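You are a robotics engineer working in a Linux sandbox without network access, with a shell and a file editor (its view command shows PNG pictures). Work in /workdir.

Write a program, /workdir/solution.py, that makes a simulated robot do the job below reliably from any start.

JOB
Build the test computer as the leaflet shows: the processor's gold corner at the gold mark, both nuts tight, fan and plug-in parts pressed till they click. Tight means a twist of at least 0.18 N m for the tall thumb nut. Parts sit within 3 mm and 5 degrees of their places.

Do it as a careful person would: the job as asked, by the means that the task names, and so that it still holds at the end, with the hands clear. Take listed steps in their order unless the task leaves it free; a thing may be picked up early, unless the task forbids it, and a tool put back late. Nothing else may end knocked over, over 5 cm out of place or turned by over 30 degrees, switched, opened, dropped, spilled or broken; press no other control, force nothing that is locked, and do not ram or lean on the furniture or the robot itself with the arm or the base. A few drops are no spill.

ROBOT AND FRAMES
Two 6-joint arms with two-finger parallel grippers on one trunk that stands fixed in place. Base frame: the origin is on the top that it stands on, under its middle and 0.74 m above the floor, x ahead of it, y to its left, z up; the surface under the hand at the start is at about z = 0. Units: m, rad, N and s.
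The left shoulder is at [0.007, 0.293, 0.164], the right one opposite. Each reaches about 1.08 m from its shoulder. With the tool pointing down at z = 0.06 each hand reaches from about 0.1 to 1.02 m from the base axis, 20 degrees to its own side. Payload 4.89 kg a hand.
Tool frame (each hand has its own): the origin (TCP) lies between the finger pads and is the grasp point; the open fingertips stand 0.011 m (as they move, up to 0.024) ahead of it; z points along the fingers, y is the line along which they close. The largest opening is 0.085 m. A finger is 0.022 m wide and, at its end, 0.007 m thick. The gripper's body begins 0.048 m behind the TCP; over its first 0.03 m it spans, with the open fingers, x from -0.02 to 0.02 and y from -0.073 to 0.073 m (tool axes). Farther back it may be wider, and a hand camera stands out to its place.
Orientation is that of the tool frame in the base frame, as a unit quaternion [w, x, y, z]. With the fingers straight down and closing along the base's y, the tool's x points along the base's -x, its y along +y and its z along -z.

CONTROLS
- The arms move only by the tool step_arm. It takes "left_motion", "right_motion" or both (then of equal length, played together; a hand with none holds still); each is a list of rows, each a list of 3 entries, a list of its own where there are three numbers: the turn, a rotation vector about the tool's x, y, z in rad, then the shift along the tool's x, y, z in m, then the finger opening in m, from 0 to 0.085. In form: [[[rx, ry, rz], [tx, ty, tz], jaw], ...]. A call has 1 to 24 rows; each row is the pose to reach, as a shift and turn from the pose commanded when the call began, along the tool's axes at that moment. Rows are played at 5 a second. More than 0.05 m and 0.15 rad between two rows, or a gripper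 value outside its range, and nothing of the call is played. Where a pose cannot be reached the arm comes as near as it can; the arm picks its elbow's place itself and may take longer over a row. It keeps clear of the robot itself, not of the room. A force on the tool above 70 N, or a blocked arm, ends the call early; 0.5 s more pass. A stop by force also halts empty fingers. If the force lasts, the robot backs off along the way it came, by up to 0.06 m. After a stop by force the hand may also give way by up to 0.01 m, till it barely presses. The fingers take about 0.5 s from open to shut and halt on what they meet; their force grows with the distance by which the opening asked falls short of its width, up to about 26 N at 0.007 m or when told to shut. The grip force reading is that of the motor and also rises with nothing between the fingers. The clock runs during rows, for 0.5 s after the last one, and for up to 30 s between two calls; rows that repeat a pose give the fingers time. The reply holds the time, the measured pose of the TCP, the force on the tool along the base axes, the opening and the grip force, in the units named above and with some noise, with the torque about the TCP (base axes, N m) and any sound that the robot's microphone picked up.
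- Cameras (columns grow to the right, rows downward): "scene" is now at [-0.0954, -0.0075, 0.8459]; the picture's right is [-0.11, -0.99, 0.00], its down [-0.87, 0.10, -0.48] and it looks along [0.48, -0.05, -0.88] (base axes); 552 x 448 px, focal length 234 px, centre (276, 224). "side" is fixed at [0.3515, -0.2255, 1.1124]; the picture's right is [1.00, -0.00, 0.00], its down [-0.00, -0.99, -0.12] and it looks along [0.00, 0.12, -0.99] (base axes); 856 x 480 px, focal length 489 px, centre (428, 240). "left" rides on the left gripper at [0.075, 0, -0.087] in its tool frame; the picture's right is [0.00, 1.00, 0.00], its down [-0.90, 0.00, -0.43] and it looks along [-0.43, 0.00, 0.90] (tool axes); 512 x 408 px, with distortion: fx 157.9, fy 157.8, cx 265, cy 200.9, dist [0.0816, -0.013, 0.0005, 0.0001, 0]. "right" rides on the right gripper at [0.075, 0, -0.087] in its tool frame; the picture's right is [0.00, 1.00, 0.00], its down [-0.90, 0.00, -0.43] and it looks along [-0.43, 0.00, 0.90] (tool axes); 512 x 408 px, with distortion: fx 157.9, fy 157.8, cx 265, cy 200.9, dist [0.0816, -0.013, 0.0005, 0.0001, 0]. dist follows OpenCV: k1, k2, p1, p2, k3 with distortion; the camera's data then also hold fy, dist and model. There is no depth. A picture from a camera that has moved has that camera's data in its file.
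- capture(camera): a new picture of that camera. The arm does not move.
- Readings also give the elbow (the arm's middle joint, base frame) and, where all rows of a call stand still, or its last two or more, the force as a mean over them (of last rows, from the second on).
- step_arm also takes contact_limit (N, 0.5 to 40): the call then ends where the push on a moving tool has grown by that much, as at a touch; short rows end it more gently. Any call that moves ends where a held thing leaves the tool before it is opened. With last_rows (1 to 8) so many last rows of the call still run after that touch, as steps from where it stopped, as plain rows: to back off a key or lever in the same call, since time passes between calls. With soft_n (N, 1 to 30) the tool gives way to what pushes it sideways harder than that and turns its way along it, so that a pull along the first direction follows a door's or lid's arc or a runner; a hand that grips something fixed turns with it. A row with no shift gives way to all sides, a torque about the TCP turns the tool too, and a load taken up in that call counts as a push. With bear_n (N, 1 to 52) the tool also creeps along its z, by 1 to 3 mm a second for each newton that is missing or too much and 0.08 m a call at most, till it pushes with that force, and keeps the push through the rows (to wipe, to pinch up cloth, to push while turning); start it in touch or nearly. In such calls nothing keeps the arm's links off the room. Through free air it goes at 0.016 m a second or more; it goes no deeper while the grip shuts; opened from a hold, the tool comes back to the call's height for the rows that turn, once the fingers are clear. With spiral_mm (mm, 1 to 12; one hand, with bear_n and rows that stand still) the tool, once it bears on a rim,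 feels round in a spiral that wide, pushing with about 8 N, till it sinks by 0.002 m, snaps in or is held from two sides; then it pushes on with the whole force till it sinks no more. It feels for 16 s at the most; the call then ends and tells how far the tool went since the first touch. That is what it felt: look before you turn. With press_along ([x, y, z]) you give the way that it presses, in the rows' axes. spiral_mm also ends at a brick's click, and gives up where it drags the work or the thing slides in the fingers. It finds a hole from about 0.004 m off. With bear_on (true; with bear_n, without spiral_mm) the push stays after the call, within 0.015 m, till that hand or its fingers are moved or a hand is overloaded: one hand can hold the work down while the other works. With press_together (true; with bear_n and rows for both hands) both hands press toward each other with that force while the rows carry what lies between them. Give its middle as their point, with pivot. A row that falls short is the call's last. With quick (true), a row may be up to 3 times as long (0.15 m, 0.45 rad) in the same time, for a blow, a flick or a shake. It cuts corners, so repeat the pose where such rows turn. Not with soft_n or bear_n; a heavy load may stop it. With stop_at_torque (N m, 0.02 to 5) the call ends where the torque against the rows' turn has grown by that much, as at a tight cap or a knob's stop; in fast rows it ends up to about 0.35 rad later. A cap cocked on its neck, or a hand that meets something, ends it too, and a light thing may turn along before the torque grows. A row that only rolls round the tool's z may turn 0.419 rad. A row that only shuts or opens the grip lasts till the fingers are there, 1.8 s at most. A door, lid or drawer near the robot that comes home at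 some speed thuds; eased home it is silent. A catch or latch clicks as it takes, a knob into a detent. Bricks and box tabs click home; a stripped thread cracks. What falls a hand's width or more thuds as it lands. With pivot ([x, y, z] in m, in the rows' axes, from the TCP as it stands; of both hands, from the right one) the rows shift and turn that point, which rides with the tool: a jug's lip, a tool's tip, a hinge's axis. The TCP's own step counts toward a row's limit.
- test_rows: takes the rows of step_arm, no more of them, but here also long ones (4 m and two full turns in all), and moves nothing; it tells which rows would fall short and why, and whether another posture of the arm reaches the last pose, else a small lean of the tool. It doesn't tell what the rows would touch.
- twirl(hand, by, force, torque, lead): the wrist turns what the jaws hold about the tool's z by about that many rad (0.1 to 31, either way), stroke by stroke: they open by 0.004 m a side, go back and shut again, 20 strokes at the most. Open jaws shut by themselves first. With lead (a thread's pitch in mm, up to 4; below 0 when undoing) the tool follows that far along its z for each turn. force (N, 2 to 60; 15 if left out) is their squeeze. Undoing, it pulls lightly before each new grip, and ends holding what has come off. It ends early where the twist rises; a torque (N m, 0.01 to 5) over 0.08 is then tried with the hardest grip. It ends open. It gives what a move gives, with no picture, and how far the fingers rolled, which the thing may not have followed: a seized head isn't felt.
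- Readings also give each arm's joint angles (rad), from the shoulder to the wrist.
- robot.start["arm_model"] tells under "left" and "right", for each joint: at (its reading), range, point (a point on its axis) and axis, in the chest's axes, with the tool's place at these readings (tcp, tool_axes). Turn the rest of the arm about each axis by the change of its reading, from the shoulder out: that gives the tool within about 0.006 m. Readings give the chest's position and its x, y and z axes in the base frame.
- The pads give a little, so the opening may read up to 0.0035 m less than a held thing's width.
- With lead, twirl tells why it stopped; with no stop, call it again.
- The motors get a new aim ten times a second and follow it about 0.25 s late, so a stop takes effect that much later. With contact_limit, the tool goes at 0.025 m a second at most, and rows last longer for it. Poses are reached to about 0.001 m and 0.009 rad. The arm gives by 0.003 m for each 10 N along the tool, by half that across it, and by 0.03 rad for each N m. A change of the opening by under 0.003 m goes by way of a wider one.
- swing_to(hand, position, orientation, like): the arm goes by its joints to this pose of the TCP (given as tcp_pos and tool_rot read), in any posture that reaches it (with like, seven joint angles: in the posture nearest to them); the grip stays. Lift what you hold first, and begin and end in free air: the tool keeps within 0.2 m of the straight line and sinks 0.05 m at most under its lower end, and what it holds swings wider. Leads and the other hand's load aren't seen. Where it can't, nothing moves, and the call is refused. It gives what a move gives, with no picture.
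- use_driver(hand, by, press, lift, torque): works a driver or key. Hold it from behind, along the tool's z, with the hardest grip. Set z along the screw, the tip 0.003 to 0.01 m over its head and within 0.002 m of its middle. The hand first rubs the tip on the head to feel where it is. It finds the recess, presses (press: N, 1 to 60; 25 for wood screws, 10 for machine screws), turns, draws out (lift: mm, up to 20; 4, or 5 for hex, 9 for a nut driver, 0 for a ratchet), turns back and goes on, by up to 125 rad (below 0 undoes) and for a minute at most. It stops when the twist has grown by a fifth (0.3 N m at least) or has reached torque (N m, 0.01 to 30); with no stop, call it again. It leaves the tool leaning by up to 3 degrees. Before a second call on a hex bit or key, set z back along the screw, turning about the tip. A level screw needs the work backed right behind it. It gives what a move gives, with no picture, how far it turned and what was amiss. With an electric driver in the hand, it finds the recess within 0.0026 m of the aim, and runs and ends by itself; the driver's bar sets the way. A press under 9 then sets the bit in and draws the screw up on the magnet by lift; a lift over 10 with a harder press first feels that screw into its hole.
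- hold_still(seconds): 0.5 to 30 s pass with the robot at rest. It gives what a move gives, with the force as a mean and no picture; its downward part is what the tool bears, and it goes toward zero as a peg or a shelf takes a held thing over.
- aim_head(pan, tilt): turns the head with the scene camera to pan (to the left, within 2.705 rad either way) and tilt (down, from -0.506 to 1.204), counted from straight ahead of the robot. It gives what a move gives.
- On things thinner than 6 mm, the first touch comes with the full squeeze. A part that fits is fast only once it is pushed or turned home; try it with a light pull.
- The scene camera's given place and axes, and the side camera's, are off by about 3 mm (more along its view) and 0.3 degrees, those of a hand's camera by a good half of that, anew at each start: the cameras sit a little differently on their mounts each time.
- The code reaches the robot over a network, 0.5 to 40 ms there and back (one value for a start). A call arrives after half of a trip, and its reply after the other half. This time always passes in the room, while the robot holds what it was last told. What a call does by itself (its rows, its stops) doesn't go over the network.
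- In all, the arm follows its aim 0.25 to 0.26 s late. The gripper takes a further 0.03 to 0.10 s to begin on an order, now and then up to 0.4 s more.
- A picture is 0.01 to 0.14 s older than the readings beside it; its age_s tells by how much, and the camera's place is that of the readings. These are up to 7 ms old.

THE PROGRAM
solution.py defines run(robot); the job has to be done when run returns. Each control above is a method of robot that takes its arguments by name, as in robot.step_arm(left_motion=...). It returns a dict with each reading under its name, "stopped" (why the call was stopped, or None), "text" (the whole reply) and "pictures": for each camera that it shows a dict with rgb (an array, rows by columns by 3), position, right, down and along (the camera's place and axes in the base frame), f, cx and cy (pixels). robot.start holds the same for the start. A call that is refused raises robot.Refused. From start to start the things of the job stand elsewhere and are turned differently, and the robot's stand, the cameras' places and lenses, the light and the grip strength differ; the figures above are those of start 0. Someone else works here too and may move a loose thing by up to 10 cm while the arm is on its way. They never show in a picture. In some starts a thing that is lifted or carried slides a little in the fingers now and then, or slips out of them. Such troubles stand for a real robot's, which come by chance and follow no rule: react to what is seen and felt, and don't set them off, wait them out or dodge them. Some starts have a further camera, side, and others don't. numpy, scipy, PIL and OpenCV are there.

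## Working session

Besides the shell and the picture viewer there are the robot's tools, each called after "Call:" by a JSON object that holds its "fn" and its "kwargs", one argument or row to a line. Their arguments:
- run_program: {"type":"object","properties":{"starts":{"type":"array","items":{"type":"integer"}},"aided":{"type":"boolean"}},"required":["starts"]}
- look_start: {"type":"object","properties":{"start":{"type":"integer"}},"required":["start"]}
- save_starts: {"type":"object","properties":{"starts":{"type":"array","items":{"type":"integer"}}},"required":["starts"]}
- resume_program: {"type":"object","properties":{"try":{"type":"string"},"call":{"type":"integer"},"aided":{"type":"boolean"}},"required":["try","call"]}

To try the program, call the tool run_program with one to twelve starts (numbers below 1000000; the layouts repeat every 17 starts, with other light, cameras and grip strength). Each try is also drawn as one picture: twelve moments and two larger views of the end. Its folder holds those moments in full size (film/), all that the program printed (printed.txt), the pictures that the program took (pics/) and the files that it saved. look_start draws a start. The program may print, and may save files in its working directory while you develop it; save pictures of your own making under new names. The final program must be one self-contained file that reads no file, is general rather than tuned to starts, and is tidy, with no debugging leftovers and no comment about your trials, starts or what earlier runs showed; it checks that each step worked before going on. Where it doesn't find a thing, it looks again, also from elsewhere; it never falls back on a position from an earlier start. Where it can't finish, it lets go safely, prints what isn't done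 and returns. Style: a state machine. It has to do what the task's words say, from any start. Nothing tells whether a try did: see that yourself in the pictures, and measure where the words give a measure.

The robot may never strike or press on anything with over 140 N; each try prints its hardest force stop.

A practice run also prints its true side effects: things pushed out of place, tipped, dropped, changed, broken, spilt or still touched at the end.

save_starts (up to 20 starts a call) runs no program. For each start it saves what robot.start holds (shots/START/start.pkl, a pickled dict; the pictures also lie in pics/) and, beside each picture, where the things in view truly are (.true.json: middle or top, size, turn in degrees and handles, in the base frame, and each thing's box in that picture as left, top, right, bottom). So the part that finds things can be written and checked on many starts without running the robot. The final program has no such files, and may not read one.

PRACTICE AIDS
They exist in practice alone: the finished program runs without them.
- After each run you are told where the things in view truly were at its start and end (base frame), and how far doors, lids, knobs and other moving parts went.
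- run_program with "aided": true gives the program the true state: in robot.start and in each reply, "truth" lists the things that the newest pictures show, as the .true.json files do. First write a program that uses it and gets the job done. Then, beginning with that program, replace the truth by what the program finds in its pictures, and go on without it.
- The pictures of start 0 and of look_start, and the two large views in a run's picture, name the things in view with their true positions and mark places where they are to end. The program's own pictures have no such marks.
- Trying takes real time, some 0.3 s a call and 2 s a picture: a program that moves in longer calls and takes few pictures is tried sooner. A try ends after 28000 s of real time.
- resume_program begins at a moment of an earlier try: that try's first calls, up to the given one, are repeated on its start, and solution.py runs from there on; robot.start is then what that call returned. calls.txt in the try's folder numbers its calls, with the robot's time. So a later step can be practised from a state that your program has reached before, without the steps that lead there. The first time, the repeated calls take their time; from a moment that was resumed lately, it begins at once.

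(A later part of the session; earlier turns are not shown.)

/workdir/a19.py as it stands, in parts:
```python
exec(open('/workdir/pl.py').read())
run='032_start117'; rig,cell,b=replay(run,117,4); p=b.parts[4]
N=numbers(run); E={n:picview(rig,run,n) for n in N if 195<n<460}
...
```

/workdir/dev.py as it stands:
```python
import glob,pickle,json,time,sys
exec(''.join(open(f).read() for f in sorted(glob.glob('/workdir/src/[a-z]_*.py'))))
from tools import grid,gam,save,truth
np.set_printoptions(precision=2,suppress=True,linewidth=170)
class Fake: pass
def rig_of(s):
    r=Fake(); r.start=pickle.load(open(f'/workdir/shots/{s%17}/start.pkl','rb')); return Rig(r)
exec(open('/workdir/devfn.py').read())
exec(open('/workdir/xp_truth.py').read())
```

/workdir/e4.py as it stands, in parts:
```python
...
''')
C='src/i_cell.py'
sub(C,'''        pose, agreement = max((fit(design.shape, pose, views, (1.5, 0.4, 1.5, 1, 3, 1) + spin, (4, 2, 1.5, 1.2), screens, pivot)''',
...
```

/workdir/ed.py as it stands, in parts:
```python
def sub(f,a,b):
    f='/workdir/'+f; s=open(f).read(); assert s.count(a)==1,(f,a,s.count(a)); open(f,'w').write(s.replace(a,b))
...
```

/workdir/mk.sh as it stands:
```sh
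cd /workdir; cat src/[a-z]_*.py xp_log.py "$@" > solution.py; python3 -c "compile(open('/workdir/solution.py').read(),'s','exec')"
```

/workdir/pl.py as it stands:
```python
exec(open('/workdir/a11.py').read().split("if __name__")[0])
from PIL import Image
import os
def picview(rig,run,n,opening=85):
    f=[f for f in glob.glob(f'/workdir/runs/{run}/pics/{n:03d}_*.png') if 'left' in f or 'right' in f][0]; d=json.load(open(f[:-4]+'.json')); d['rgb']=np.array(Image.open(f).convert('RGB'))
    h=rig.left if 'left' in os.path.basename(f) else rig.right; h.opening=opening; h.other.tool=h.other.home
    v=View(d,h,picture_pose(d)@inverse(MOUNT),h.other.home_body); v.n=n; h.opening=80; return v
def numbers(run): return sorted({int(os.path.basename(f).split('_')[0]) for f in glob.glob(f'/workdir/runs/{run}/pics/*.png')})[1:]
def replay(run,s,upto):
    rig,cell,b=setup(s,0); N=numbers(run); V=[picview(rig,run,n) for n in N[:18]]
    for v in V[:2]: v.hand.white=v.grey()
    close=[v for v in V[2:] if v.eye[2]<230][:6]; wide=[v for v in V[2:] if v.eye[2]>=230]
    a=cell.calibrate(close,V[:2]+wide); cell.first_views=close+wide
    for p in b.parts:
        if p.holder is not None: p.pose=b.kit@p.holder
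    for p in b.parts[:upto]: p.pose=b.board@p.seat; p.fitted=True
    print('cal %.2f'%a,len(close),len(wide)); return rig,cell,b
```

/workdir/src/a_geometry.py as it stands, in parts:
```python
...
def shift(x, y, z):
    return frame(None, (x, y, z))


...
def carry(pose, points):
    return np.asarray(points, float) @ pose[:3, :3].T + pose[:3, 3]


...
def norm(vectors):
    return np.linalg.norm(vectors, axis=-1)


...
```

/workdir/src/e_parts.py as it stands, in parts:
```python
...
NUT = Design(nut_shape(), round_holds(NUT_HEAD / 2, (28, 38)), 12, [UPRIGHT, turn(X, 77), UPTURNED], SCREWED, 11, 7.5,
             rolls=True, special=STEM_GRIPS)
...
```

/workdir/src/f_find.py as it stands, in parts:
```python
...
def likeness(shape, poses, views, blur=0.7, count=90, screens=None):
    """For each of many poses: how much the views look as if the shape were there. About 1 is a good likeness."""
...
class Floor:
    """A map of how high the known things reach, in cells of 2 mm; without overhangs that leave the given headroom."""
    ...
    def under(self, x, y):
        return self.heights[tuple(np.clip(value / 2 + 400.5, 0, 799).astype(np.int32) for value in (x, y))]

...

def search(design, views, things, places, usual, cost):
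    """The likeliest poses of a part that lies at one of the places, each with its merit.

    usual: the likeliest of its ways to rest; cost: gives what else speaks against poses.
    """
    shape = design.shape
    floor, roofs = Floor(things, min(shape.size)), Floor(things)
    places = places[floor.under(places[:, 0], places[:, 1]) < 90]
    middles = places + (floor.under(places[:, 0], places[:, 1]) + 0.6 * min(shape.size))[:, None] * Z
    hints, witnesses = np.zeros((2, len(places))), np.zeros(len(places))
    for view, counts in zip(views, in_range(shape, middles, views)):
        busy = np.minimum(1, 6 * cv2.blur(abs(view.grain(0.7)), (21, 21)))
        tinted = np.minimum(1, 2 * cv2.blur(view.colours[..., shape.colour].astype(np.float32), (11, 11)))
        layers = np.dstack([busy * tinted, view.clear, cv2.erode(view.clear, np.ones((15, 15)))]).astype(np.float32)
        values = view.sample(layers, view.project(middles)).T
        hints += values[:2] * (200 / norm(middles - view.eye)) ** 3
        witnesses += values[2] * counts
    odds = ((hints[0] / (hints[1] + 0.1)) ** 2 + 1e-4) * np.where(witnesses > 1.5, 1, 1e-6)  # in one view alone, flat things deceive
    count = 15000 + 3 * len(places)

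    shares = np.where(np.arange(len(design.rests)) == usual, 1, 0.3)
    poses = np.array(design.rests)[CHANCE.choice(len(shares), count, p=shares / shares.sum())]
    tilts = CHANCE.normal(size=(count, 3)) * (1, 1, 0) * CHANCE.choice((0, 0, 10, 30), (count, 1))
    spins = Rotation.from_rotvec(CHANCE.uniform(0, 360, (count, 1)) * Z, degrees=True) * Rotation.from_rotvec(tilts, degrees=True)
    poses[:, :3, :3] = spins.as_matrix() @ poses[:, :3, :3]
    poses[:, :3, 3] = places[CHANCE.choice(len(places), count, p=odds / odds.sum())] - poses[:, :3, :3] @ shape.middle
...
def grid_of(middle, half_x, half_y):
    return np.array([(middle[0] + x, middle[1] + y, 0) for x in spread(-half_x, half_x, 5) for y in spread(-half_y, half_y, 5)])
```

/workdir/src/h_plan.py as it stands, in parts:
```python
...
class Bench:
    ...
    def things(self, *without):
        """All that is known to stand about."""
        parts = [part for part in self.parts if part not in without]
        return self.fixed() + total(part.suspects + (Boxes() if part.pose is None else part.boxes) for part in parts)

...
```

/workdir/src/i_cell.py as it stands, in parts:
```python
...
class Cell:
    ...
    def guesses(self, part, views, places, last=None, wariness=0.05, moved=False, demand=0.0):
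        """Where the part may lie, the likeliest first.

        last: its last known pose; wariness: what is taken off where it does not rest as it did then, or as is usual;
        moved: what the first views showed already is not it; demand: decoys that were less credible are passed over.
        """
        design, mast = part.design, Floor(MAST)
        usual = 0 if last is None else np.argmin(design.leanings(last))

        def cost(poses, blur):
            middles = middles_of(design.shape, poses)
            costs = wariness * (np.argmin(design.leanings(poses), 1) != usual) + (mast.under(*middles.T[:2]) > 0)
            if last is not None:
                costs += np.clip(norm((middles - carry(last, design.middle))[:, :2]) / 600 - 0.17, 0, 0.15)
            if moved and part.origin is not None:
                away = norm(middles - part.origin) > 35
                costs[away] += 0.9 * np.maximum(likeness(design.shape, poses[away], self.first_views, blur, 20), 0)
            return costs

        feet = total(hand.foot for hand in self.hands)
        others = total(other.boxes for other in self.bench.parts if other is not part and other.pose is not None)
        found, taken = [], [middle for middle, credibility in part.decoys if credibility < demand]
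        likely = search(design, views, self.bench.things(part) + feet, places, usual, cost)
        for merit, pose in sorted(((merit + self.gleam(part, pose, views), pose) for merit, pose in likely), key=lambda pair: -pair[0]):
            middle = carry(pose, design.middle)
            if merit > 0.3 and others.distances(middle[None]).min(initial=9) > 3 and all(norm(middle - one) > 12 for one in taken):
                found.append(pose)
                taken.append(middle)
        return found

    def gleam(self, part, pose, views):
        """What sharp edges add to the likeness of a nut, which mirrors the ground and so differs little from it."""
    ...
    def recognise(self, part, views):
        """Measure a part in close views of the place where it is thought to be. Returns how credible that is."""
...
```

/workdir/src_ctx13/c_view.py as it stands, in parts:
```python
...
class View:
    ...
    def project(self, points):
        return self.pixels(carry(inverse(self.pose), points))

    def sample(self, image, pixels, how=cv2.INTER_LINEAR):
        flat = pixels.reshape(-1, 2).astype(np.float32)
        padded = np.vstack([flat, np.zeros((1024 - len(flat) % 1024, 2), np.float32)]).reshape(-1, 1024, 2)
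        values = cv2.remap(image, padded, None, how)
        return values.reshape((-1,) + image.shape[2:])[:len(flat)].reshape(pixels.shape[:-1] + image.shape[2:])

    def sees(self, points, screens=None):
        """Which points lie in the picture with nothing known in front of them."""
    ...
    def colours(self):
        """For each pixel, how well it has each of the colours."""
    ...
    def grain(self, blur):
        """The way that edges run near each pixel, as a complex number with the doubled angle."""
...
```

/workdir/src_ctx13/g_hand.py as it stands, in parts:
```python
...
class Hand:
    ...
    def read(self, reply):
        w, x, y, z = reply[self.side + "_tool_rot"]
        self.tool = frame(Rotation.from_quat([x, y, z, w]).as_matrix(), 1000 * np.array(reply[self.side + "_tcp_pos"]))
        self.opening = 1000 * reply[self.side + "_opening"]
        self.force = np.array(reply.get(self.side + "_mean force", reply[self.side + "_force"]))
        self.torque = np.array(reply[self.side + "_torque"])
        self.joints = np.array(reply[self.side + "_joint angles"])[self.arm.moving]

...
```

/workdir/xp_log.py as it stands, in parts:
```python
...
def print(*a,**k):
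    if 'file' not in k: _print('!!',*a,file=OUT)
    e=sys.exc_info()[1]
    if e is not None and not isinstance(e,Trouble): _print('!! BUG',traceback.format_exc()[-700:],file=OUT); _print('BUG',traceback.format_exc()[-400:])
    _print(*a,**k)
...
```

```bash
cd /workdir && cat > a20.py <<'E'
exec(open('/workdir/pl.py').read())
run='032_start117'; rig,cell,b=replay(run,117,4); p=b.parts[4]; S=NUT.shape
W=[picview(rig,run,n) for n in (301,369)]; p.pose=cell.guesses(p,W,grid_of((467,174),20,20))[0]; cell.recognise(p,W); T=p.pose; mid=p.middle; p.pose=None; th=b.things(p)
sets={'round':((205,207,209,211),grid_of((443,250),180,180)),'s1':((226,228,230,233,235,239,241,243,245,247),b.places(240)),'s4':((343,345,348,350,352,355,357,359,361,363),b.places(240))}
for tag in sys.argv[1:]:
    ns,places=sets[tag]; W=[picview(rig,run,n) for n in ns]
    print(tag,'seen',[n for n,v in zip(ns,W) if v.sees(mid[None],th)[0]],'lik2.2 %.2f lik1.2 %.2f first %.2f gleam %.2f'%(likeness(S,T[None],W,2.2,20,th)[0],likeness(S,T[None],W,screens=th)[0],likeness(S,T[None],cell.first_views,2.2,20)[0],cell.gleam(p,T,W)))
    R=search(NUT,W,th,places,0,lambda poses,blur:np.zeros(len(poses))); print(len(places),[(round(float(m),2),int(norm(carry(t,NUT.middle)-mid))) for m,t in R])
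    floor=Floor(th,min(S.size)); middles=places+(floor.under(places[:,0],places[:,1])+0.6*min(S.size))[:,None]*Z
    for name,f in (('now',lambda v:np.minimum(1,6*cv2.blur(abs(v.grain(0.7)),(21,21)))*np.minimum(1,2*cv2.blur(v.colours[...,S.colour].astype(np.float32),(11,11)))),):
        h=np.zeros((2,len(places)))
        for v in W:
            val=v.sample(np.dstack([f(v),v.clear]).astype(np.float32),v.project(middles)).T; h+=val*(200/norm(middles-v.eye))**3
        o=(h[0]/(h[1]+0.1))**2+1e-4; near=norm((middles-mid)[:,:2])<5; print(name,'samples near',(15000+3*len(places))*o[near].sum()/o.sum(),'rank',(o>o[near].max()).mean())
E
export OMP_NUM_THREADS=1 OPENBLAS_NUM_THREADS=1; (timeout 70 python3 a20.py s1 > /tmp/o1 2>&1 &); timeout 70 python3 a20.py round s4 > /tmp/o2 2>&1; cat /tmp/o1 /tmp/o2; grep -n "^def likeness" -A26 src/f_find.py; grep -n "^def climb" -A22 src/f_find.py
```

```text
cal 0.79 6 10
s1 seen [228, 230, 233, 239] lik2.2 0.32 lik1.2 0.25 first 0.03 gleam 0.60
27608 [(0.52, 400), (0.5, 431), (0.49, 465), (0.49, 129), (0.45, 225)]
now samples near 35.87486269139176 rank 0.024413213561286583
cal 0.79 6 10
round seen [205, 207, 209, 211] lik2.2 0.43 lik1.2 0.38 first 0.03 gleam 0.64
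5184 [(0.56, 193), (0.55, 163), (0.53, 150), (0.39, 202), (0.35, 200)]
now samples near 87.21973287949183 rank 0.001736111111111111
s4 seen [345, 348, 350, 352, 355, 357] lik2.2 0.34 lik1.2 0.29 first 0.03 gleam 0.68
27608 [(0.52, 390), (0.47, 146), (0.46, 296), (0.42, 219), (0.31, 134)]
now samples near 35.943991813704926 rank 0.022022602144306
19:def likeness(shape, poses, views, blur=0.7, count=90, screens=None):
20-    """For each of many poses: how much the views look as if the shape were there. About 1 is a good likeness."""
21-    middles = middles_of(shape, poses)
22-    _, _, usual_length, usual_area = shape.sketch(np.argmax(abs(DIRECTIONS) @ (1 / shape.size)), count)
23-    evidence, weights, best_seen = np.zeros(len(poses)), np.full(len(poses), 0.03), np.zeros(len(poses))
24-    for view, counts in zip(views, in_range(shape, middles, views)):
25-        chosen = np.nonzero(counts)[0]
26-        for some in np.array_split(chosen, len(chosen) // 500 + 1) if len(chosen) else []:
27-            local = (inverse(view.pose) @ poses[some])[:, :3].astype(np.float32)
28-            sights = np.einsum("ni,nij->nj", view.eye - middles[some], poses[some, :3, :3])
29-            directions, which = np.unique(np.argmax(sights.astype(np.float32) @ DIRECTIONS.T, 1), return_inverse=True)
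30-            points, colours, lengths, areas = (np.array(many)[which] for many in zip(*(shape.sketch(k, count) for k in directions)))
31-            points = local[:, :, :3] @ points + local[:, :, 3:]
32-            spots, cells = view.cells(points)
33-            shown = view.clear.take(cells)
34-            if screens is not None:
35-                shown = shown * (points[:, 2] < view.depths(screens).take(cells) + 2)
36-            on_edges, on_faces, outside = (slice(0, count), slice(2 * count, 3 * count), slice(3 * count, None))
37-            along = (spots[:, count:2 * count] - spots[:, on_edges]) ** 2
38-            edges = (shown[:, on_edges] * (view.grain(blur).take(cells[:, on_edges]) * along.conj()).real / (abs(along) + 1e-6)).mean(1)
39-            hues = view.colours
40-            faces, beside = ((shown[:, where] * hues.take(cells[:, where] * hues.shape[2] + colour)).mean(1, dtype=np.float32)
41-                             for where, colour in ((on_faces, colours), (outside, shape.colour)))
42-            edges_seen, faces_seen = shown[:, on_edges].mean(1), shown[:, on_faces].mean(1)
43-            score = (1.6 * (edges - 0.1 * edges_seen) * np.sqrt(lengths / usual_length)
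44-                     + (faces - 0.45 * faces_seen - 0.4 * beside) * np.sqrt(areas / usual_area))
45-            weight = (200 / norm(middles[some] - view.eye)) ** 2 * edges_seen
61:def climb(shape, crowds, views, slack, cost=None, screens=None, pivot=None, axes=SAME[:3, :3]):
62-    """Improve rival crowds of poses by ever smaller chance steps, dropping the worse crowds on the way.
63-
64-    Returns pairs of a merit (the likeness less the cost) and a pose, the best first.
65-    """
66-    pivot = shape.middle if pivot is None else pivot
67-    for scale, blur, count, keep, rivals in ((1, 2.2, 36, 24, 10), (0.6, 1.2, 60, 16, 5), (0.25, 0.7, 90, 8, 5)):
68-        young = np.array(crowds)
69-        crowds, scores = young[:, :0], np.zeros((len(young), 0))
70-        for generation in range(5):
71-            flat = young.reshape(-1, 4, 4)
72-            merit = likeness(shape, flat, views, blur, count, screens) - (cost(flat) if cost else 0)
73-            crowds, scores = np.concatenate([crowds, young], 1), np.c_[scores, merit.reshape(len(young), -1)]
74-            best = np.arange(len(young))[:, None], np.argsort(-scores, 1)[:, :keep]
75-            crowds, scores = crowds[best], scores[best]
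76-            parents = crowds[:, np.arange(120 + 500 // len(crowds)) % crowds.shape[1]]
77-            young = jiggled(parents.reshape(-1, 4, 4), pivot, np.multiply(slack, scale * 0.85 ** generation), axes).reshape(parents.shape)
78-        middles = middles_of(shape, crowds[:, 0])
79-        outdone = ((norm(middles[:, None] - middles) < 12) & (scores[:, 0] > scores[:, :1])).sum(1)
80-        leading = np.argsort(0.15 * outdone ** 2 - scores[:, 0])[:rivals]
81-        crowds, scores = crowds[leading], scores[leading]
82-    return list(zip(scores[:, 0], crowds[:, 0]))
83-
```

```bash
cd /workdir && python3 - <<'E'
from ed import *
s=open('src/f_find.py').read()
a=s.index("    hints, witnesses = np.zeros((2, len(places))), np.zeros(len(places))\n"); z=s.index("    odds = ((hints[0]")
loop=s[a:z].replace('len(places)','len(middles)')
s=s[:a]+"    hints, witnesses = busyness(shape, middles, views)\n"+s[z:]
s=s.replace("odds = ((hints[0] / (hints[1] + 0.1)) ** 2 + 1e-4)","odds = (hints ** 2 + 1e-4)")
s=s.replace("def search(design,",'''def busyness(shape, middles, views):
    """For each point: how much the views show edges and the shape's colour there, and how many of them have it in full sight."""
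'''+loop+'''    return hints[0] / (hints[1] + 0.1), witnesses


def novelties(shape, views, first_views, things, places):
    """The few low places where the views show most that the first ones did not."""
    heights = Floor(things).under(places[:, 0], places[:, 1])
    middles = places + (heights + 0.5 * min(shape.size))[:, None] * Z
    (now, witnesses), (before, first_witnesses) = (busyness(shape, middles, some) for some in (views, first_views))
    news = (now - np.where(first_witnesses > 0.5, before, 0.7 * now)) * (witnesses > 1.5) * (heights < 21)
    for _ in range(6):
        place = places[np.argmax(news)]
        news[norm(places - place) < 30] = -1
        yield place


def search(design,''')
open('src/f_find.py','w').write(s)
sub('src/i_cell.py','''        likely = search(design, views, self.bench.things(part) + feet, places, usual, cost)
''','''        things = self.bench.things(part) + feet
        likely = search(design, views, things, places, usual, cost)
        for place in novelties(design.shape, views, self.first_views, things, places) if moved and design is NUT else []:
            likely += search(design, views, things, grid_of(place, 12, 12), usual, cost)[:2]
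''')
E
cat > a21.py <<'E'
exec(open('/workdir/pl.py').read())
run='032_start117'; rig,cell,b=replay(run,117,4); p=b.parts[4]; S=NUT.shape; th=b.things(p); p.origin=np.array([443,250,27.])
for k,m in ((5,(319,415,13)),): pass
sets={'round':((205,207,209,211),grid_of((443,250),180,180),shift(443,250,8)),'s1':((226,228,230,233,235,239,241,243,245,247),b.places(240),None),'s4':((343,345,348,350,352,355,357,359,361,363),b.places(240),None)}
for tag in sys.argv[1:]:
    ns,places,last=sets[tag]; W=[picview(rig,run,n) for n in ns]; t=time.time()
    print(tag,[q[:2].round(0) for q in novelties(S,W,cell.first_views,th,places)],flush=True)
    G=cell.guesses(p,W,places,last,0.08,True,0.6); print(tag,'%.0fs'%(time.time()-t),[(carry(T,NUT.middle).round(0),round(float(cell.gleam(p,T,W)),2)) for T in G[:4]],flush=True)
E
export OMP_NUM_THREADS=1 OPENBLAS_NUM_THREADS=1; (timeout 90 python3 a21.py s1 > /tmp/o1 2>&1 &); timeout 90 python3 a21.py round s4 > /tmp/o2 2>&1; cat /tmp/o1 /tmp/o2
```

```text
cal 0.79 6 10
s1 [array([252., 267.]), array([467., 166.]), array([377.,  11.]), array([397., 106.]), array([392.,  41.]), array([377.,  81.])]
s1 32s [(array([469., 174.,  18.]), 0.54), (array([480., 317.,  25.]), 0.0), (array([500.,  26.,  19.]), 0.0), (array([500.,  62.,  19.]), 0.0)]
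cal 0.79 6 10
round [array([470., 172.]), array([470., 142.]), array([520.,  88.]), array([390., 108.]), array([376.,  78.]), array([340., 368.])]
round 23s [(array([467., 174.,  18.]), 0.65), (array([502., 345.,  25.]), 0.0), (array([318., 155.,  23.]), 0.0), (array([368.,  69.,  92.]), 0.0)]
s4 [array([257., 267.]), array([462., 146.]), array([377.,  11.]), array([472., 176.]), array([442., 171.]), array([492., 146.])]
s4 25s [(array([468., 174.,  18.]), 0.7), (array([500., 322.,  19.]), 0.0), (array([500.,  45.,  21.]), 0.0), (array([ 311., -146.,   19.]), 0.0)]
```

```bash
cd /workdir && sh mk.sh; export OMP_NUM_THREADS=1 OPENBLAS_NUM_THREADS=1; timeout 120 python3 fake.py 3 2>&1 | head -8; cat src/[a-z]_*.py > solution.py; cp solution.py final_v4.py; python3 -c "compile(open('solution.py').read(),'s','exec')"; awk 'length>140' solution.py | wc -l; md5sum solution.py; diff final_v3.py final_v4.py
```

```text
The test computer is built.
3 sim 705 pics 134 cpu 44
0
bce961c3bc9cd1e12e3a143a06e2d83d  solution.py
1020a1021,1045
> def busyness(shape, middles, views):
>     """For each point: how much the views show edges and the shape's colour there, and how many of them have it in full sight."""
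>     hints, witnesses = np.zeros((2, len(middles))), np.zeros(len(middles))
>     for view, counts in zip(views, in_range(shape, middles, views)):
>         busy = np.minimum(1, 6 * cv2.blur(abs(view.grain(0.7)), (21, 21)))
>         tinted = np.minimum(1, 2 * cv2.blur(view.colours[..., shape.colour].astype(np.float32), (11, 11)))
>         layers = np.dstack([busy * tinted, view.clear, cv2.erode(view.clear, np.ones((15, 15)))]).astype(np.float32)
>         values = view.sample(layers, view.project(middles)).T
>         hints += values[:2] * (200 / norm(middles - view.eye)) ** 3
>         witnesses += values[2] * counts
>     return hints[0] / (hints[1] + 0.1), witnesses
> 
> 
> def novelties(shape, views, first_views, things, places):
>     """The few low places where the views show most that the first ones did not."""
>     heights = Floor(things).under(places[:, 0], places[:, 1])
>     middles = places + (heights + 0.5 * min(shape.size))[:, None] * Z
>     (now, witnesses), (before, first_witnesses) = (busyness(shape, middles, some) for some in (views, first_views))
>     news = (now - np.where(first_witnesses > 0.5, before, 0.7 * now)) * (witnesses > 1.5) * (heights < 21)
>     for _ in range(6):
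>         place = places[np.argmax(news)]
>         news[norm(places - place) < 30] = -1
>         yield place
> 
> 
1030,1038c1055,1056
<     hints, witnesses = np.zeros((2, len(places))), np.zeros(len(places))
<     for view, counts in zip(views, in_range(shape, middles, views)):
<         busy = np.minimum(1, 6 * cv2.blur(abs(view.grain(0.7)), (21, 21)))
<         tinted = np.minimum(1, 2 * cv2.blur(view.colours[..., shape.colour].astype(np.float32), (11, 11)))
<         layers = np.dstack([busy * tinted, view.clear, cv2.erode(view.clear, np.ones((15, 15)))]).astype(np.float32)
<         values = view.sample(layers, view.project(middles)).T
<         hints += values[:2] * (200 / norm(middles - view.eye)) ** 3
<         witnesses += values[2] * counts
<     odds = ((hints[0] / (hints[1] + 0.1)) ** 2 + 1e-4) * np.where(witnesses > 1.5, 1, 1e-6)  # in one view alone, flat things deceive
---
>     hints, witnesses = busyness(shape, middles, views)
>     odds = (hints ** 2 + 1e-4) * np.where(witnesses > 1.5, 1, 1e-6)  # in one view alone, flat things deceive
1990c2008,2012
<         for merit, pose in search(design, views, self.bench.things(part) + feet, places, usual, cost):
---
>         things = self.bench.things(part) + feet
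>         likely = search(design, views, things, places, usual, cost)
>         for place in novelties(design.shape, views, self.first_views, things, places) if moved and design is NUT else []:
>             likely += search(design, views, things, grid_of(place, 12, 12), usual, cost)[:2]
>         for merit, pose in sorted(((merit + self.gleam(part, pose, views), pose) for merit, pose in likely), key=lambda pair: -pair[0]):
1996a2019,2030
>     def gleam(self, part, pose, views):
>         """What sharp edges add to the likeness of a nut, which mirrors the ground and so differs little from it."""
>         if part.design is not NUT:
>             return 0
>         views = sorted(views, key=lambda view: norm(view.eye - pose[:3, 3]))
>         screens = self.bench.things(part).near(carry(pose, NUT.middle), 120)
>         views = [view for view in views if view.sees(carry(pose, NUT.middle)[None], screens)[0]][:4]
>         if len(views) < 2:
>             return 0
>         pose = fit(NUT.shape, pose, views, (2, 2, 2, 4, 4, 0.01), (3, 2, 1.5, 1.2), screens, pose @ shift(*NUT.middle))[0]
>         return 2 * max(0, sharpness(NUT.shape, pose, views, screens) - 0.35)
> 
2096c2130
<         return (min(merit, 0.05 + 1.7 * sharpness(design.shape, pose, views, screens))
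---
>         return (min(merit + self.gleam(part, pose, views), 0.05 + 1.7 * sharpness(design.shape, pose, views, screens))
```

Call:
{"fn": "run_program", "kwargs": {
  "starts": [123,125,126,127,128]
}}

```text
start 123: the program ran to its end; ended at 1378 s after 814 calls; force stops 0; side effects: none; picture: runs/033_start123/film.png
truly, at the start (base frame, m): salvaged processor middle [0.215, 0.205, 0.02], turned -90.0 degrees; copper block middle [0.215, 0.275, 0.022], turned -90.0 degrees; finned cooler middle [0.464, 0.205, 0.027], turned 98.0 degrees; backup battery middle [0.485, -0.327, 0.017], turned 20.0 degrees; tall thumb nut middle [0.389, 0.188, 0.027], turned 110.0 degrees; tall thumb nut middle [0.309, 0.275, 0.027], turned 110.0 degrees; cooling fan middle [0.292, 0.428, 0.008], turned 87.0 degrees; memory module middle [0.265, -0.214, 0.025], turned -90.0 degrees; memory module middle [0.265, -0.174, 0.025], turned -90.0 degrees; memory module middle [0.265, -0.254, 0.025], turned -90.0 degrees; memory module middle [0.265, -0.294, 0.025], turned -90.0 degrees; network card middle [0.162, -0.207, 0.007], turned -79.0 degrees; buzzer middle [0.451, 0.134, 0.017], turned -18.0 degrees; disk drive middle [0.4, 0.34, 0.058], turned -90.0 degrees; leaflet middle [0.621, -0.022, 0.133], turned -89.0 degrees; computer kitting board middle [0.325, 0.015, 0.016], turned -90.0 degrees
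truly, at the end (base frame, m): salvaged processor middle [0.315, 0.044, 0.028], turned -90.0 degrees; copper block middle [0.314, 0.044, 0.035], turned -90.0 degrees; finned cooler middle [0.314, 0.045, 0.057], turned 90.0 degrees; backup battery middle [0.209, 0.05, 0.031], turned 90.0 degrees; tall thumb nut middle [0.315, -0.003, 0.063], turned 4.0 degrees; tall thumb nut middle [0.314, 0.091, 0.063], turned -4.0 degrees; cooling fan middle [0.314, 0.045, 0.076], turned 0.0 degrees; memory module middle [0.282, -0.043, 0.039], turned -90.0 degrees; memory module middle [0.282, -0.062, 0.039], turned -90.0 degrees; memory module middle [0.282, -0.082, 0.039], turned -90.0 degrees; memory module middle [0.282, -0.102, 0.039], turned -90.0 degrees; network card middle [0.245, 0.06, 0.049], turned -90.0 degrees; buzzer middle [0.219, -0.018, 0.033], turned 90.0 degrees; disk drive middle [0.307, 0.133, 0.07], turned -90.0 degrees; computer test bed middle [0.28, 0.016, 0.031], turned -90.0 degrees; scrap tray middle [0.195, 0.695, 0.013], turned -92.0 degrees
buzzer: it has moved too far in the fingers to be passed on
The test computer is built.

start 125: the program ran to its end; ended at 1449 s after 880 calls; force stops 0; side effects: none; picture: runs/033_start125/film.png
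truly, at the start (base frame, m): salvaged processor middle [0.265, 0.105, 0.02], turned -90.0 degrees; copper block middle [0.265, 0.175, 0.022], turned -90.0 degrees; finned cooler middle [0.209, 0.267, 0.029], turned 159.0 degrees; backup battery middle [0.191, -0.292, 0.009], turned -75.0 degrees; tall thumb nut middle [0.449, 0.037, 0.027], turned -82.0 degrees; tall thumb nut middle [0.4, 0.184, 0.027], turned -180.0 degrees; cooling fan middle [0.336, 0.287, 0.019], turned -170.0 degrees; memory module middle [0.315, -0.314, 0.025], turned -90.0 degrees; memory module middle [0.315, -0.274, 0.025], turned -90.0 degrees; memory module middle [0.315, -0.354, 0.025], turned -90.0 degrees; memory module middle [0.315, -0.394, 0.025], turned -90.0 degrees; network card middle [0.495, -0.083, 0.014], turned 167.0 degrees; buzzer middle [0.543, 0.33, 0.012], turned -96.0 degrees; disk drive middle [0.45, 0.24, 0.058], turned -90.0 degrees; leaflet middle [0.669, -0.105, 0.133], turned -92.0 degrees; computer kitting board middle [0.375, -0.085, 0.016], turned -90.0 degrees
truly, at the end (base frame, m): salvaged processor middle [0.365, -0.056, 0.028], turned -89.0 degrees; copper block middle [0.364, -0.057, 0.035], turned -90.0 degrees; finned cooler middle [0.365, -0.056, 0.057], turned 90.0 degrees; backup battery middle [0.258, -0.049, 0.031], turned -89.0 degrees; tall thumb nut middle [0.364, -0.009, 0.063], turned -154.0 degrees; tall thumb nut middle [0.364, -0.103, 0.063], turned 57.0 degrees; cooling fan middle [0.365, -0.056, 0.076], turned 90.0 degrees; memory module middle [0.332, -0.142, 0.039], turned -90.0 degrees; memory module middle [0.331, -0.163, 0.039], turned -90.0 degrees; memory module middle [0.331, -0.183, 0.039], turned -90.0 degrees;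 memory module middle [0.332, -0.203, 0.039], turned -90.0 degrees; network card middle [0.295, -0.04, 0.048], turned -90.0 degrees; buzzer middle [0.269, -0.117, 0.033], turned -90.0 degrees; disk drive middle [0.357, 0.033, 0.07], turned -90.0 degrees; scrap tray middle [0.245, 0.595, 0.013], turned -92.0 degrees; red thumb nut middle [0.375, 0.672, 0.083], turned -90.0 degrees
buzzer: it has moved too far in the fingers to be passed on
The test computer is built.

start 126: the program ran to its end; ended at 1572 s after 842 calls; force stops 0; side effects: none; picture: runs/033_start126/film.png
truly, at the start (base frame, m): salvaged processor middle [0.265, 0.105, 0.02], turned -90.0 degrees; copper block middle [0.265, 0.175, 0.022], turned -90.0 degrees; finned cooler middle [0.165, 0.202, 0.019], turned 2.0 degrees; backup battery middle [0.544, -0.239, 0.011], turned -91.0 degrees; tall thumb nut middle [0.476, 0.075, 0.027], turned 38.0 degrees; tall thumb nut middle [0.517, 0.182, 0.027], turned -177.0 degrees; cooling fan middle [0.322, 0.313, 0.013], turned 135.0 degrees; memory module middle [0.315, -0.314, 0.025], turned -90.0 degrees; memory module middle [0.315, -0.274, 0.025], turned -90.0 degrees; memory module middle [0.315, -0.354, 0.025], turned -90.0 degrees; memory module middle [0.315, -0.394, 0.025], turned -90.0 degrees; network card middle [0.22, -0.076, 0.012], turned -88.0 degrees; buzzer middle [0.204, 0.278, 0.008], turned 147.0 degrees; disk drive middle [0.45, 0.24, 0.058], turned -90.0 degrees; leaflet middle [0.676, -0.152, 0.133], turned -90.0 degrees; computer kitting board middle [0.375, -0.085, 0.016], turned -90.0 degrees
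truly, at the end (base frame, m): salvaged processor middle [0.364, -0.057, 0.028], turned -90.0 degrees; copper block middle [0.364, -0.057, 0.035], turned -90.0 degrees; finned cooler middle [0.364, -0.057, 0.057], turned -90.0 degrees; backup battery middle [0.259, -0.05, 0.031], turned -90.0 degrees; tall thumb nut middle [0.364, -0.104, 0.063], turned 67.0 degrees; tall thumb nut middle [0.364, -0.01, 0.063], turned 178.0 degrees; cooling fan middle [0.364, -0.057, 0.076], turned 90.0 degrees; memory module middle [0.331, -0.143, 0.039], turned -90.0 degrees; memory module middle [0.331, -0.162, 0.039], turned -90.0 degrees; memory module middle [0.331, -0.183, 0.039], turned -90.0 degrees; memory module middle [0.331, -0.203, 0.039], turned -90.0 degrees; network card middle [0.295, -0.04, 0.049], turned -90.0 degrees; buzzer middle [0.268, -0.118, 0.033], turned -90.0 degrees; disk drive middle [0.357, 0.032, 0.07], turned -90.0 degrees; scrap tray middle [0.245, 0.595, 0.013], turned -92.0 degrees; red thumb nut middle [0.375, 0.672, 0.083], turned -90.0 degrees
nut 1: the fingers did not close on it as they should
network card: the fingers did not close on it as they should
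The test computer is built.

start 127: the program ran to its end; ended at 1201 s after 716 calls; force stops 0; side effects: none; picture: runs/033_start127/film.png
truly, at the start (base frame, m): salvaged processor middle [0.265, 0.255, 0.02], turned -90.0 degrees; copper block middle [0.265, 0.325, 0.022], turned -90.0 degrees; finned cooler middle [0.51, 0.286, 0.027], turned 94.0 degrees; backup battery middle [0.515, -0.201, 0.019], turned -99.0 degrees; tall thumb nut middle [0.446, 0.233, 0.027], turned -27.0 degrees; tall thumb nut middle [0.441, 0.319, 0.027], turned 154.0 degrees; cooling fan middle [0.357, 0.472, 0.012], turned 63.0 degrees; memory module middle [0.315, -0.164, 0.025], turned -90.0 degrees; memory module middle [0.315, -0.124, 0.025], turned -90.0 degrees; memory module middle [0.315, -0.204, 0.025], turned -90.0 degrees; memory module middle [0.315, -0.244, 0.025], turned -90.0 degrees; network card middle [0.193, 0.049, 0.007], turned -43.0 degrees; buzzer middle [0.382, 0.317, 0.017], turned -100.0 degrees; disk drive middle [0.45, 0.39, 0.058], turned -90.0 degrees; leaflet middle [0.667, 0.045, 0.133], turned -92.0 degrees; computer kitting board middle [0.375, 0.065, 0.016], turned -90.0 degrees
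truly, at the end (base frame, m): salvaged processor middle [0.365, 0.093, 0.028], turned -90.0 degrees; copper block middle [0.364, 0.093, 0.035], turned -90.0 degrees; finned cooler middle [0.364, 0.093, 0.057], turned 90.0 degrees; backup battery middle [0.258, 0.1, 0.031], turned -90.0 degrees; tall thumb nut middle [0.365, 0.046, 0.063], turned -121.0 degrees; tall thumb nut middle [0.365, 0.14, 0.063], turned 78.0 degrees; cooling fan middle [0.364, 0.093, 0.076], turned -90.0 degrees; memory module middle [0.332, 0.007, 0.039], turned -90.0 degrees; memory module middle [0.332, -0.013, 0.039], turned -90.0 degrees; memory module middle [0.332, -0.033, 0.039], turned -90.0 degrees; memory module middle [0.332, -0.053, 0.039], turned -90.0 degrees; network card middle [0.295, 0.11, 0.049], turned -89.0 degrees; buzzer middle [0.269, 0.032, 0.033], turned 90.0 degrees; disk drive middle [0.357, 0.182, 0.07], turned -90.0 degrees; computer test bed middle [0.33, 0.065, 0.031], turned -90.0 degrees; computer kitting board middle [0.375, 0.065, 0.016], turned -90.0 degrees
The test computer is built.

start 128: the program ran to its end; ended at 1176 s after 688 calls; force stops 0; side effects: none; picture: runs/033_start128/film.png
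truly, at the start (base frame, m): salvaged processor middle [0.265, 0.105, 0.02], turned -90.0 degrees; copper block middle [0.265, 0.175, 0.022], turned -90.0 degrees; finned cooler middle [0.169, 0.169, 0.019], turned -80.0 degrees; backup battery middle [0.479, -0.462, 0.019], turned 46.0 degrees; tall thumb nut middle [0.483, 0.075, 0.027], turned -102.0 degrees; tall thumb nut middle [0.449, 0.138, 0.027], turned 11.0 degrees; cooling fan middle [0.366, 0.332, 0.008], turned 81.0 degrees; memory module middle [0.315, -0.314, 0.025], turned -90.0 degrees; memory module middle [0.315, -0.274, 0.025], turned -90.0 degrees; memory module middle [0.315, -0.354, 0.025], turned -90.0 degrees; memory module middle [0.315, -0.394, 0.025], turned -90.0 degrees; network card middle [0.363, -0.479, 0.01], turned -115.0 degrees; buzzer middle [0.182, 0.018, 0.009], turned 43.0 degrees; disk drive middle [0.45, 0.24, 0.058], turned -90.0 degrees; leaflet middle [0.656, -0.142, 0.133], turned -86.0 degrees; computer kitting board middle [0.375, -0.085, 0.016], turned -90.0 degrees
truly, at the end (base frame, m): salvaged processor middle [0.365, -0.057, 0.028], turned -90.0 degrees; copper block middle [0.365, -0.057, 0.035], turned -90.0 degrees; finned cooler middle [0.364, -0.057, 0.057], turned -90.0 degrees; backup battery middle [0.259, -0.05, 0.031], turned 90.0 degrees; tall thumb nut middle [0.364, -0.009, 0.063], turned 169.0 degrees; tall thumb nut middle [0.365, -0.103, 0.063], turned -72.0 degrees; cooling fan middle [0.364, -0.057, 0.076], turned -90.0 degrees; memory module middle [0.332, -0.142, 0.039], turned -90.0 degrees; memory module middle [0.332, -0.162, 0.039], turned -90.0 degrees; memory module middle [0.332, -0.182, 0.039], turned -90.0 degrees; memory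 module middle [0.332, -0.202, 0.039], turned -90.0 degrees; network card middle [0.295, -0.039, 0.049], turned -90.0 degrees; buzzer middle [0.269, -0.117, 0.033], turned 90.0 degrees; disk drive middle [0.357, 0.033, 0.07], turned -90.0 degrees; scrap tray middle [0.245, 0.595, 0.013], turned -92.0 degrees; red thumb nut middle [0.375, 0.672, 0.083], turned -90.0 degrees
The test computer is built.
```

```bash
cd /workdir && md5sum solution.py runs/033_start128/solution.py && grep -n "^import\|^from" solution.py; grep -n -i "open(\|truth\|pickle\|imwrite\|\.save(\|debug\|TODO" solution.py; grep -n "print(" solution.py; head -14 solution.py
```

```text
bce961c3bc9cd1e12e3a143a06e2d83d  solution.py
bce961c3bc9cd1e12e3a143a06e2d83d  runs/033_start128/solution.py
11:import functools
12:import itertools
14:import cv2
15:import numpy as np
16:from scipy import ndimage
17:from scipy.spatial.transform import Rotation
2268:                print(f"{self.part.name if self.part else 'bench'}: {trouble}")
2274:        print("Not done: " + ", ".join(undone) if undone else "The test computer is built.")
2310:                print(f"{part.name}: it is not to be seen")
"""Builds the test computer with two arms and their hand cameras.

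A state machine (Job, at the end) takes the parts in the leaflet's order. It finds each one by matching its model
to the pictures, plans a grip that is free both where the part lies and at its seat (passing it from hand to hand
if there is none), measures how it sits in the fingers, lowers it by touch, presses it till it clicks or screws it
tight, and looks whether it sits right. After any trouble it looks again and goes on from what it then sees.

Lengths are in mm and angles in degrees, but those of the joints in radians. Poses are 4 x 4 matrices.
"""

import functools
import itertools

import cv2
```

View /workdir/runs/033_start128/film.png

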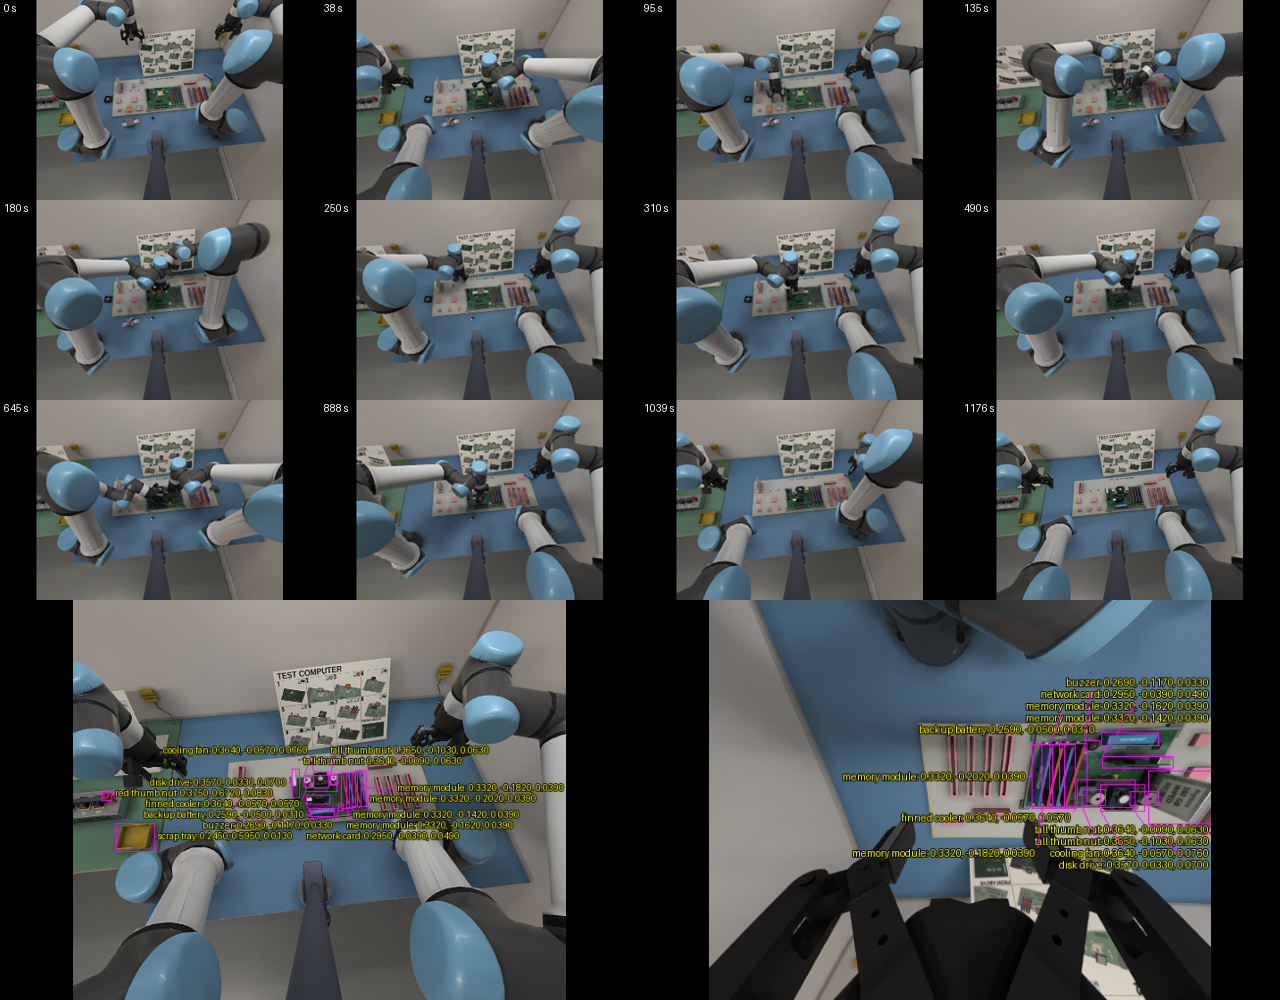

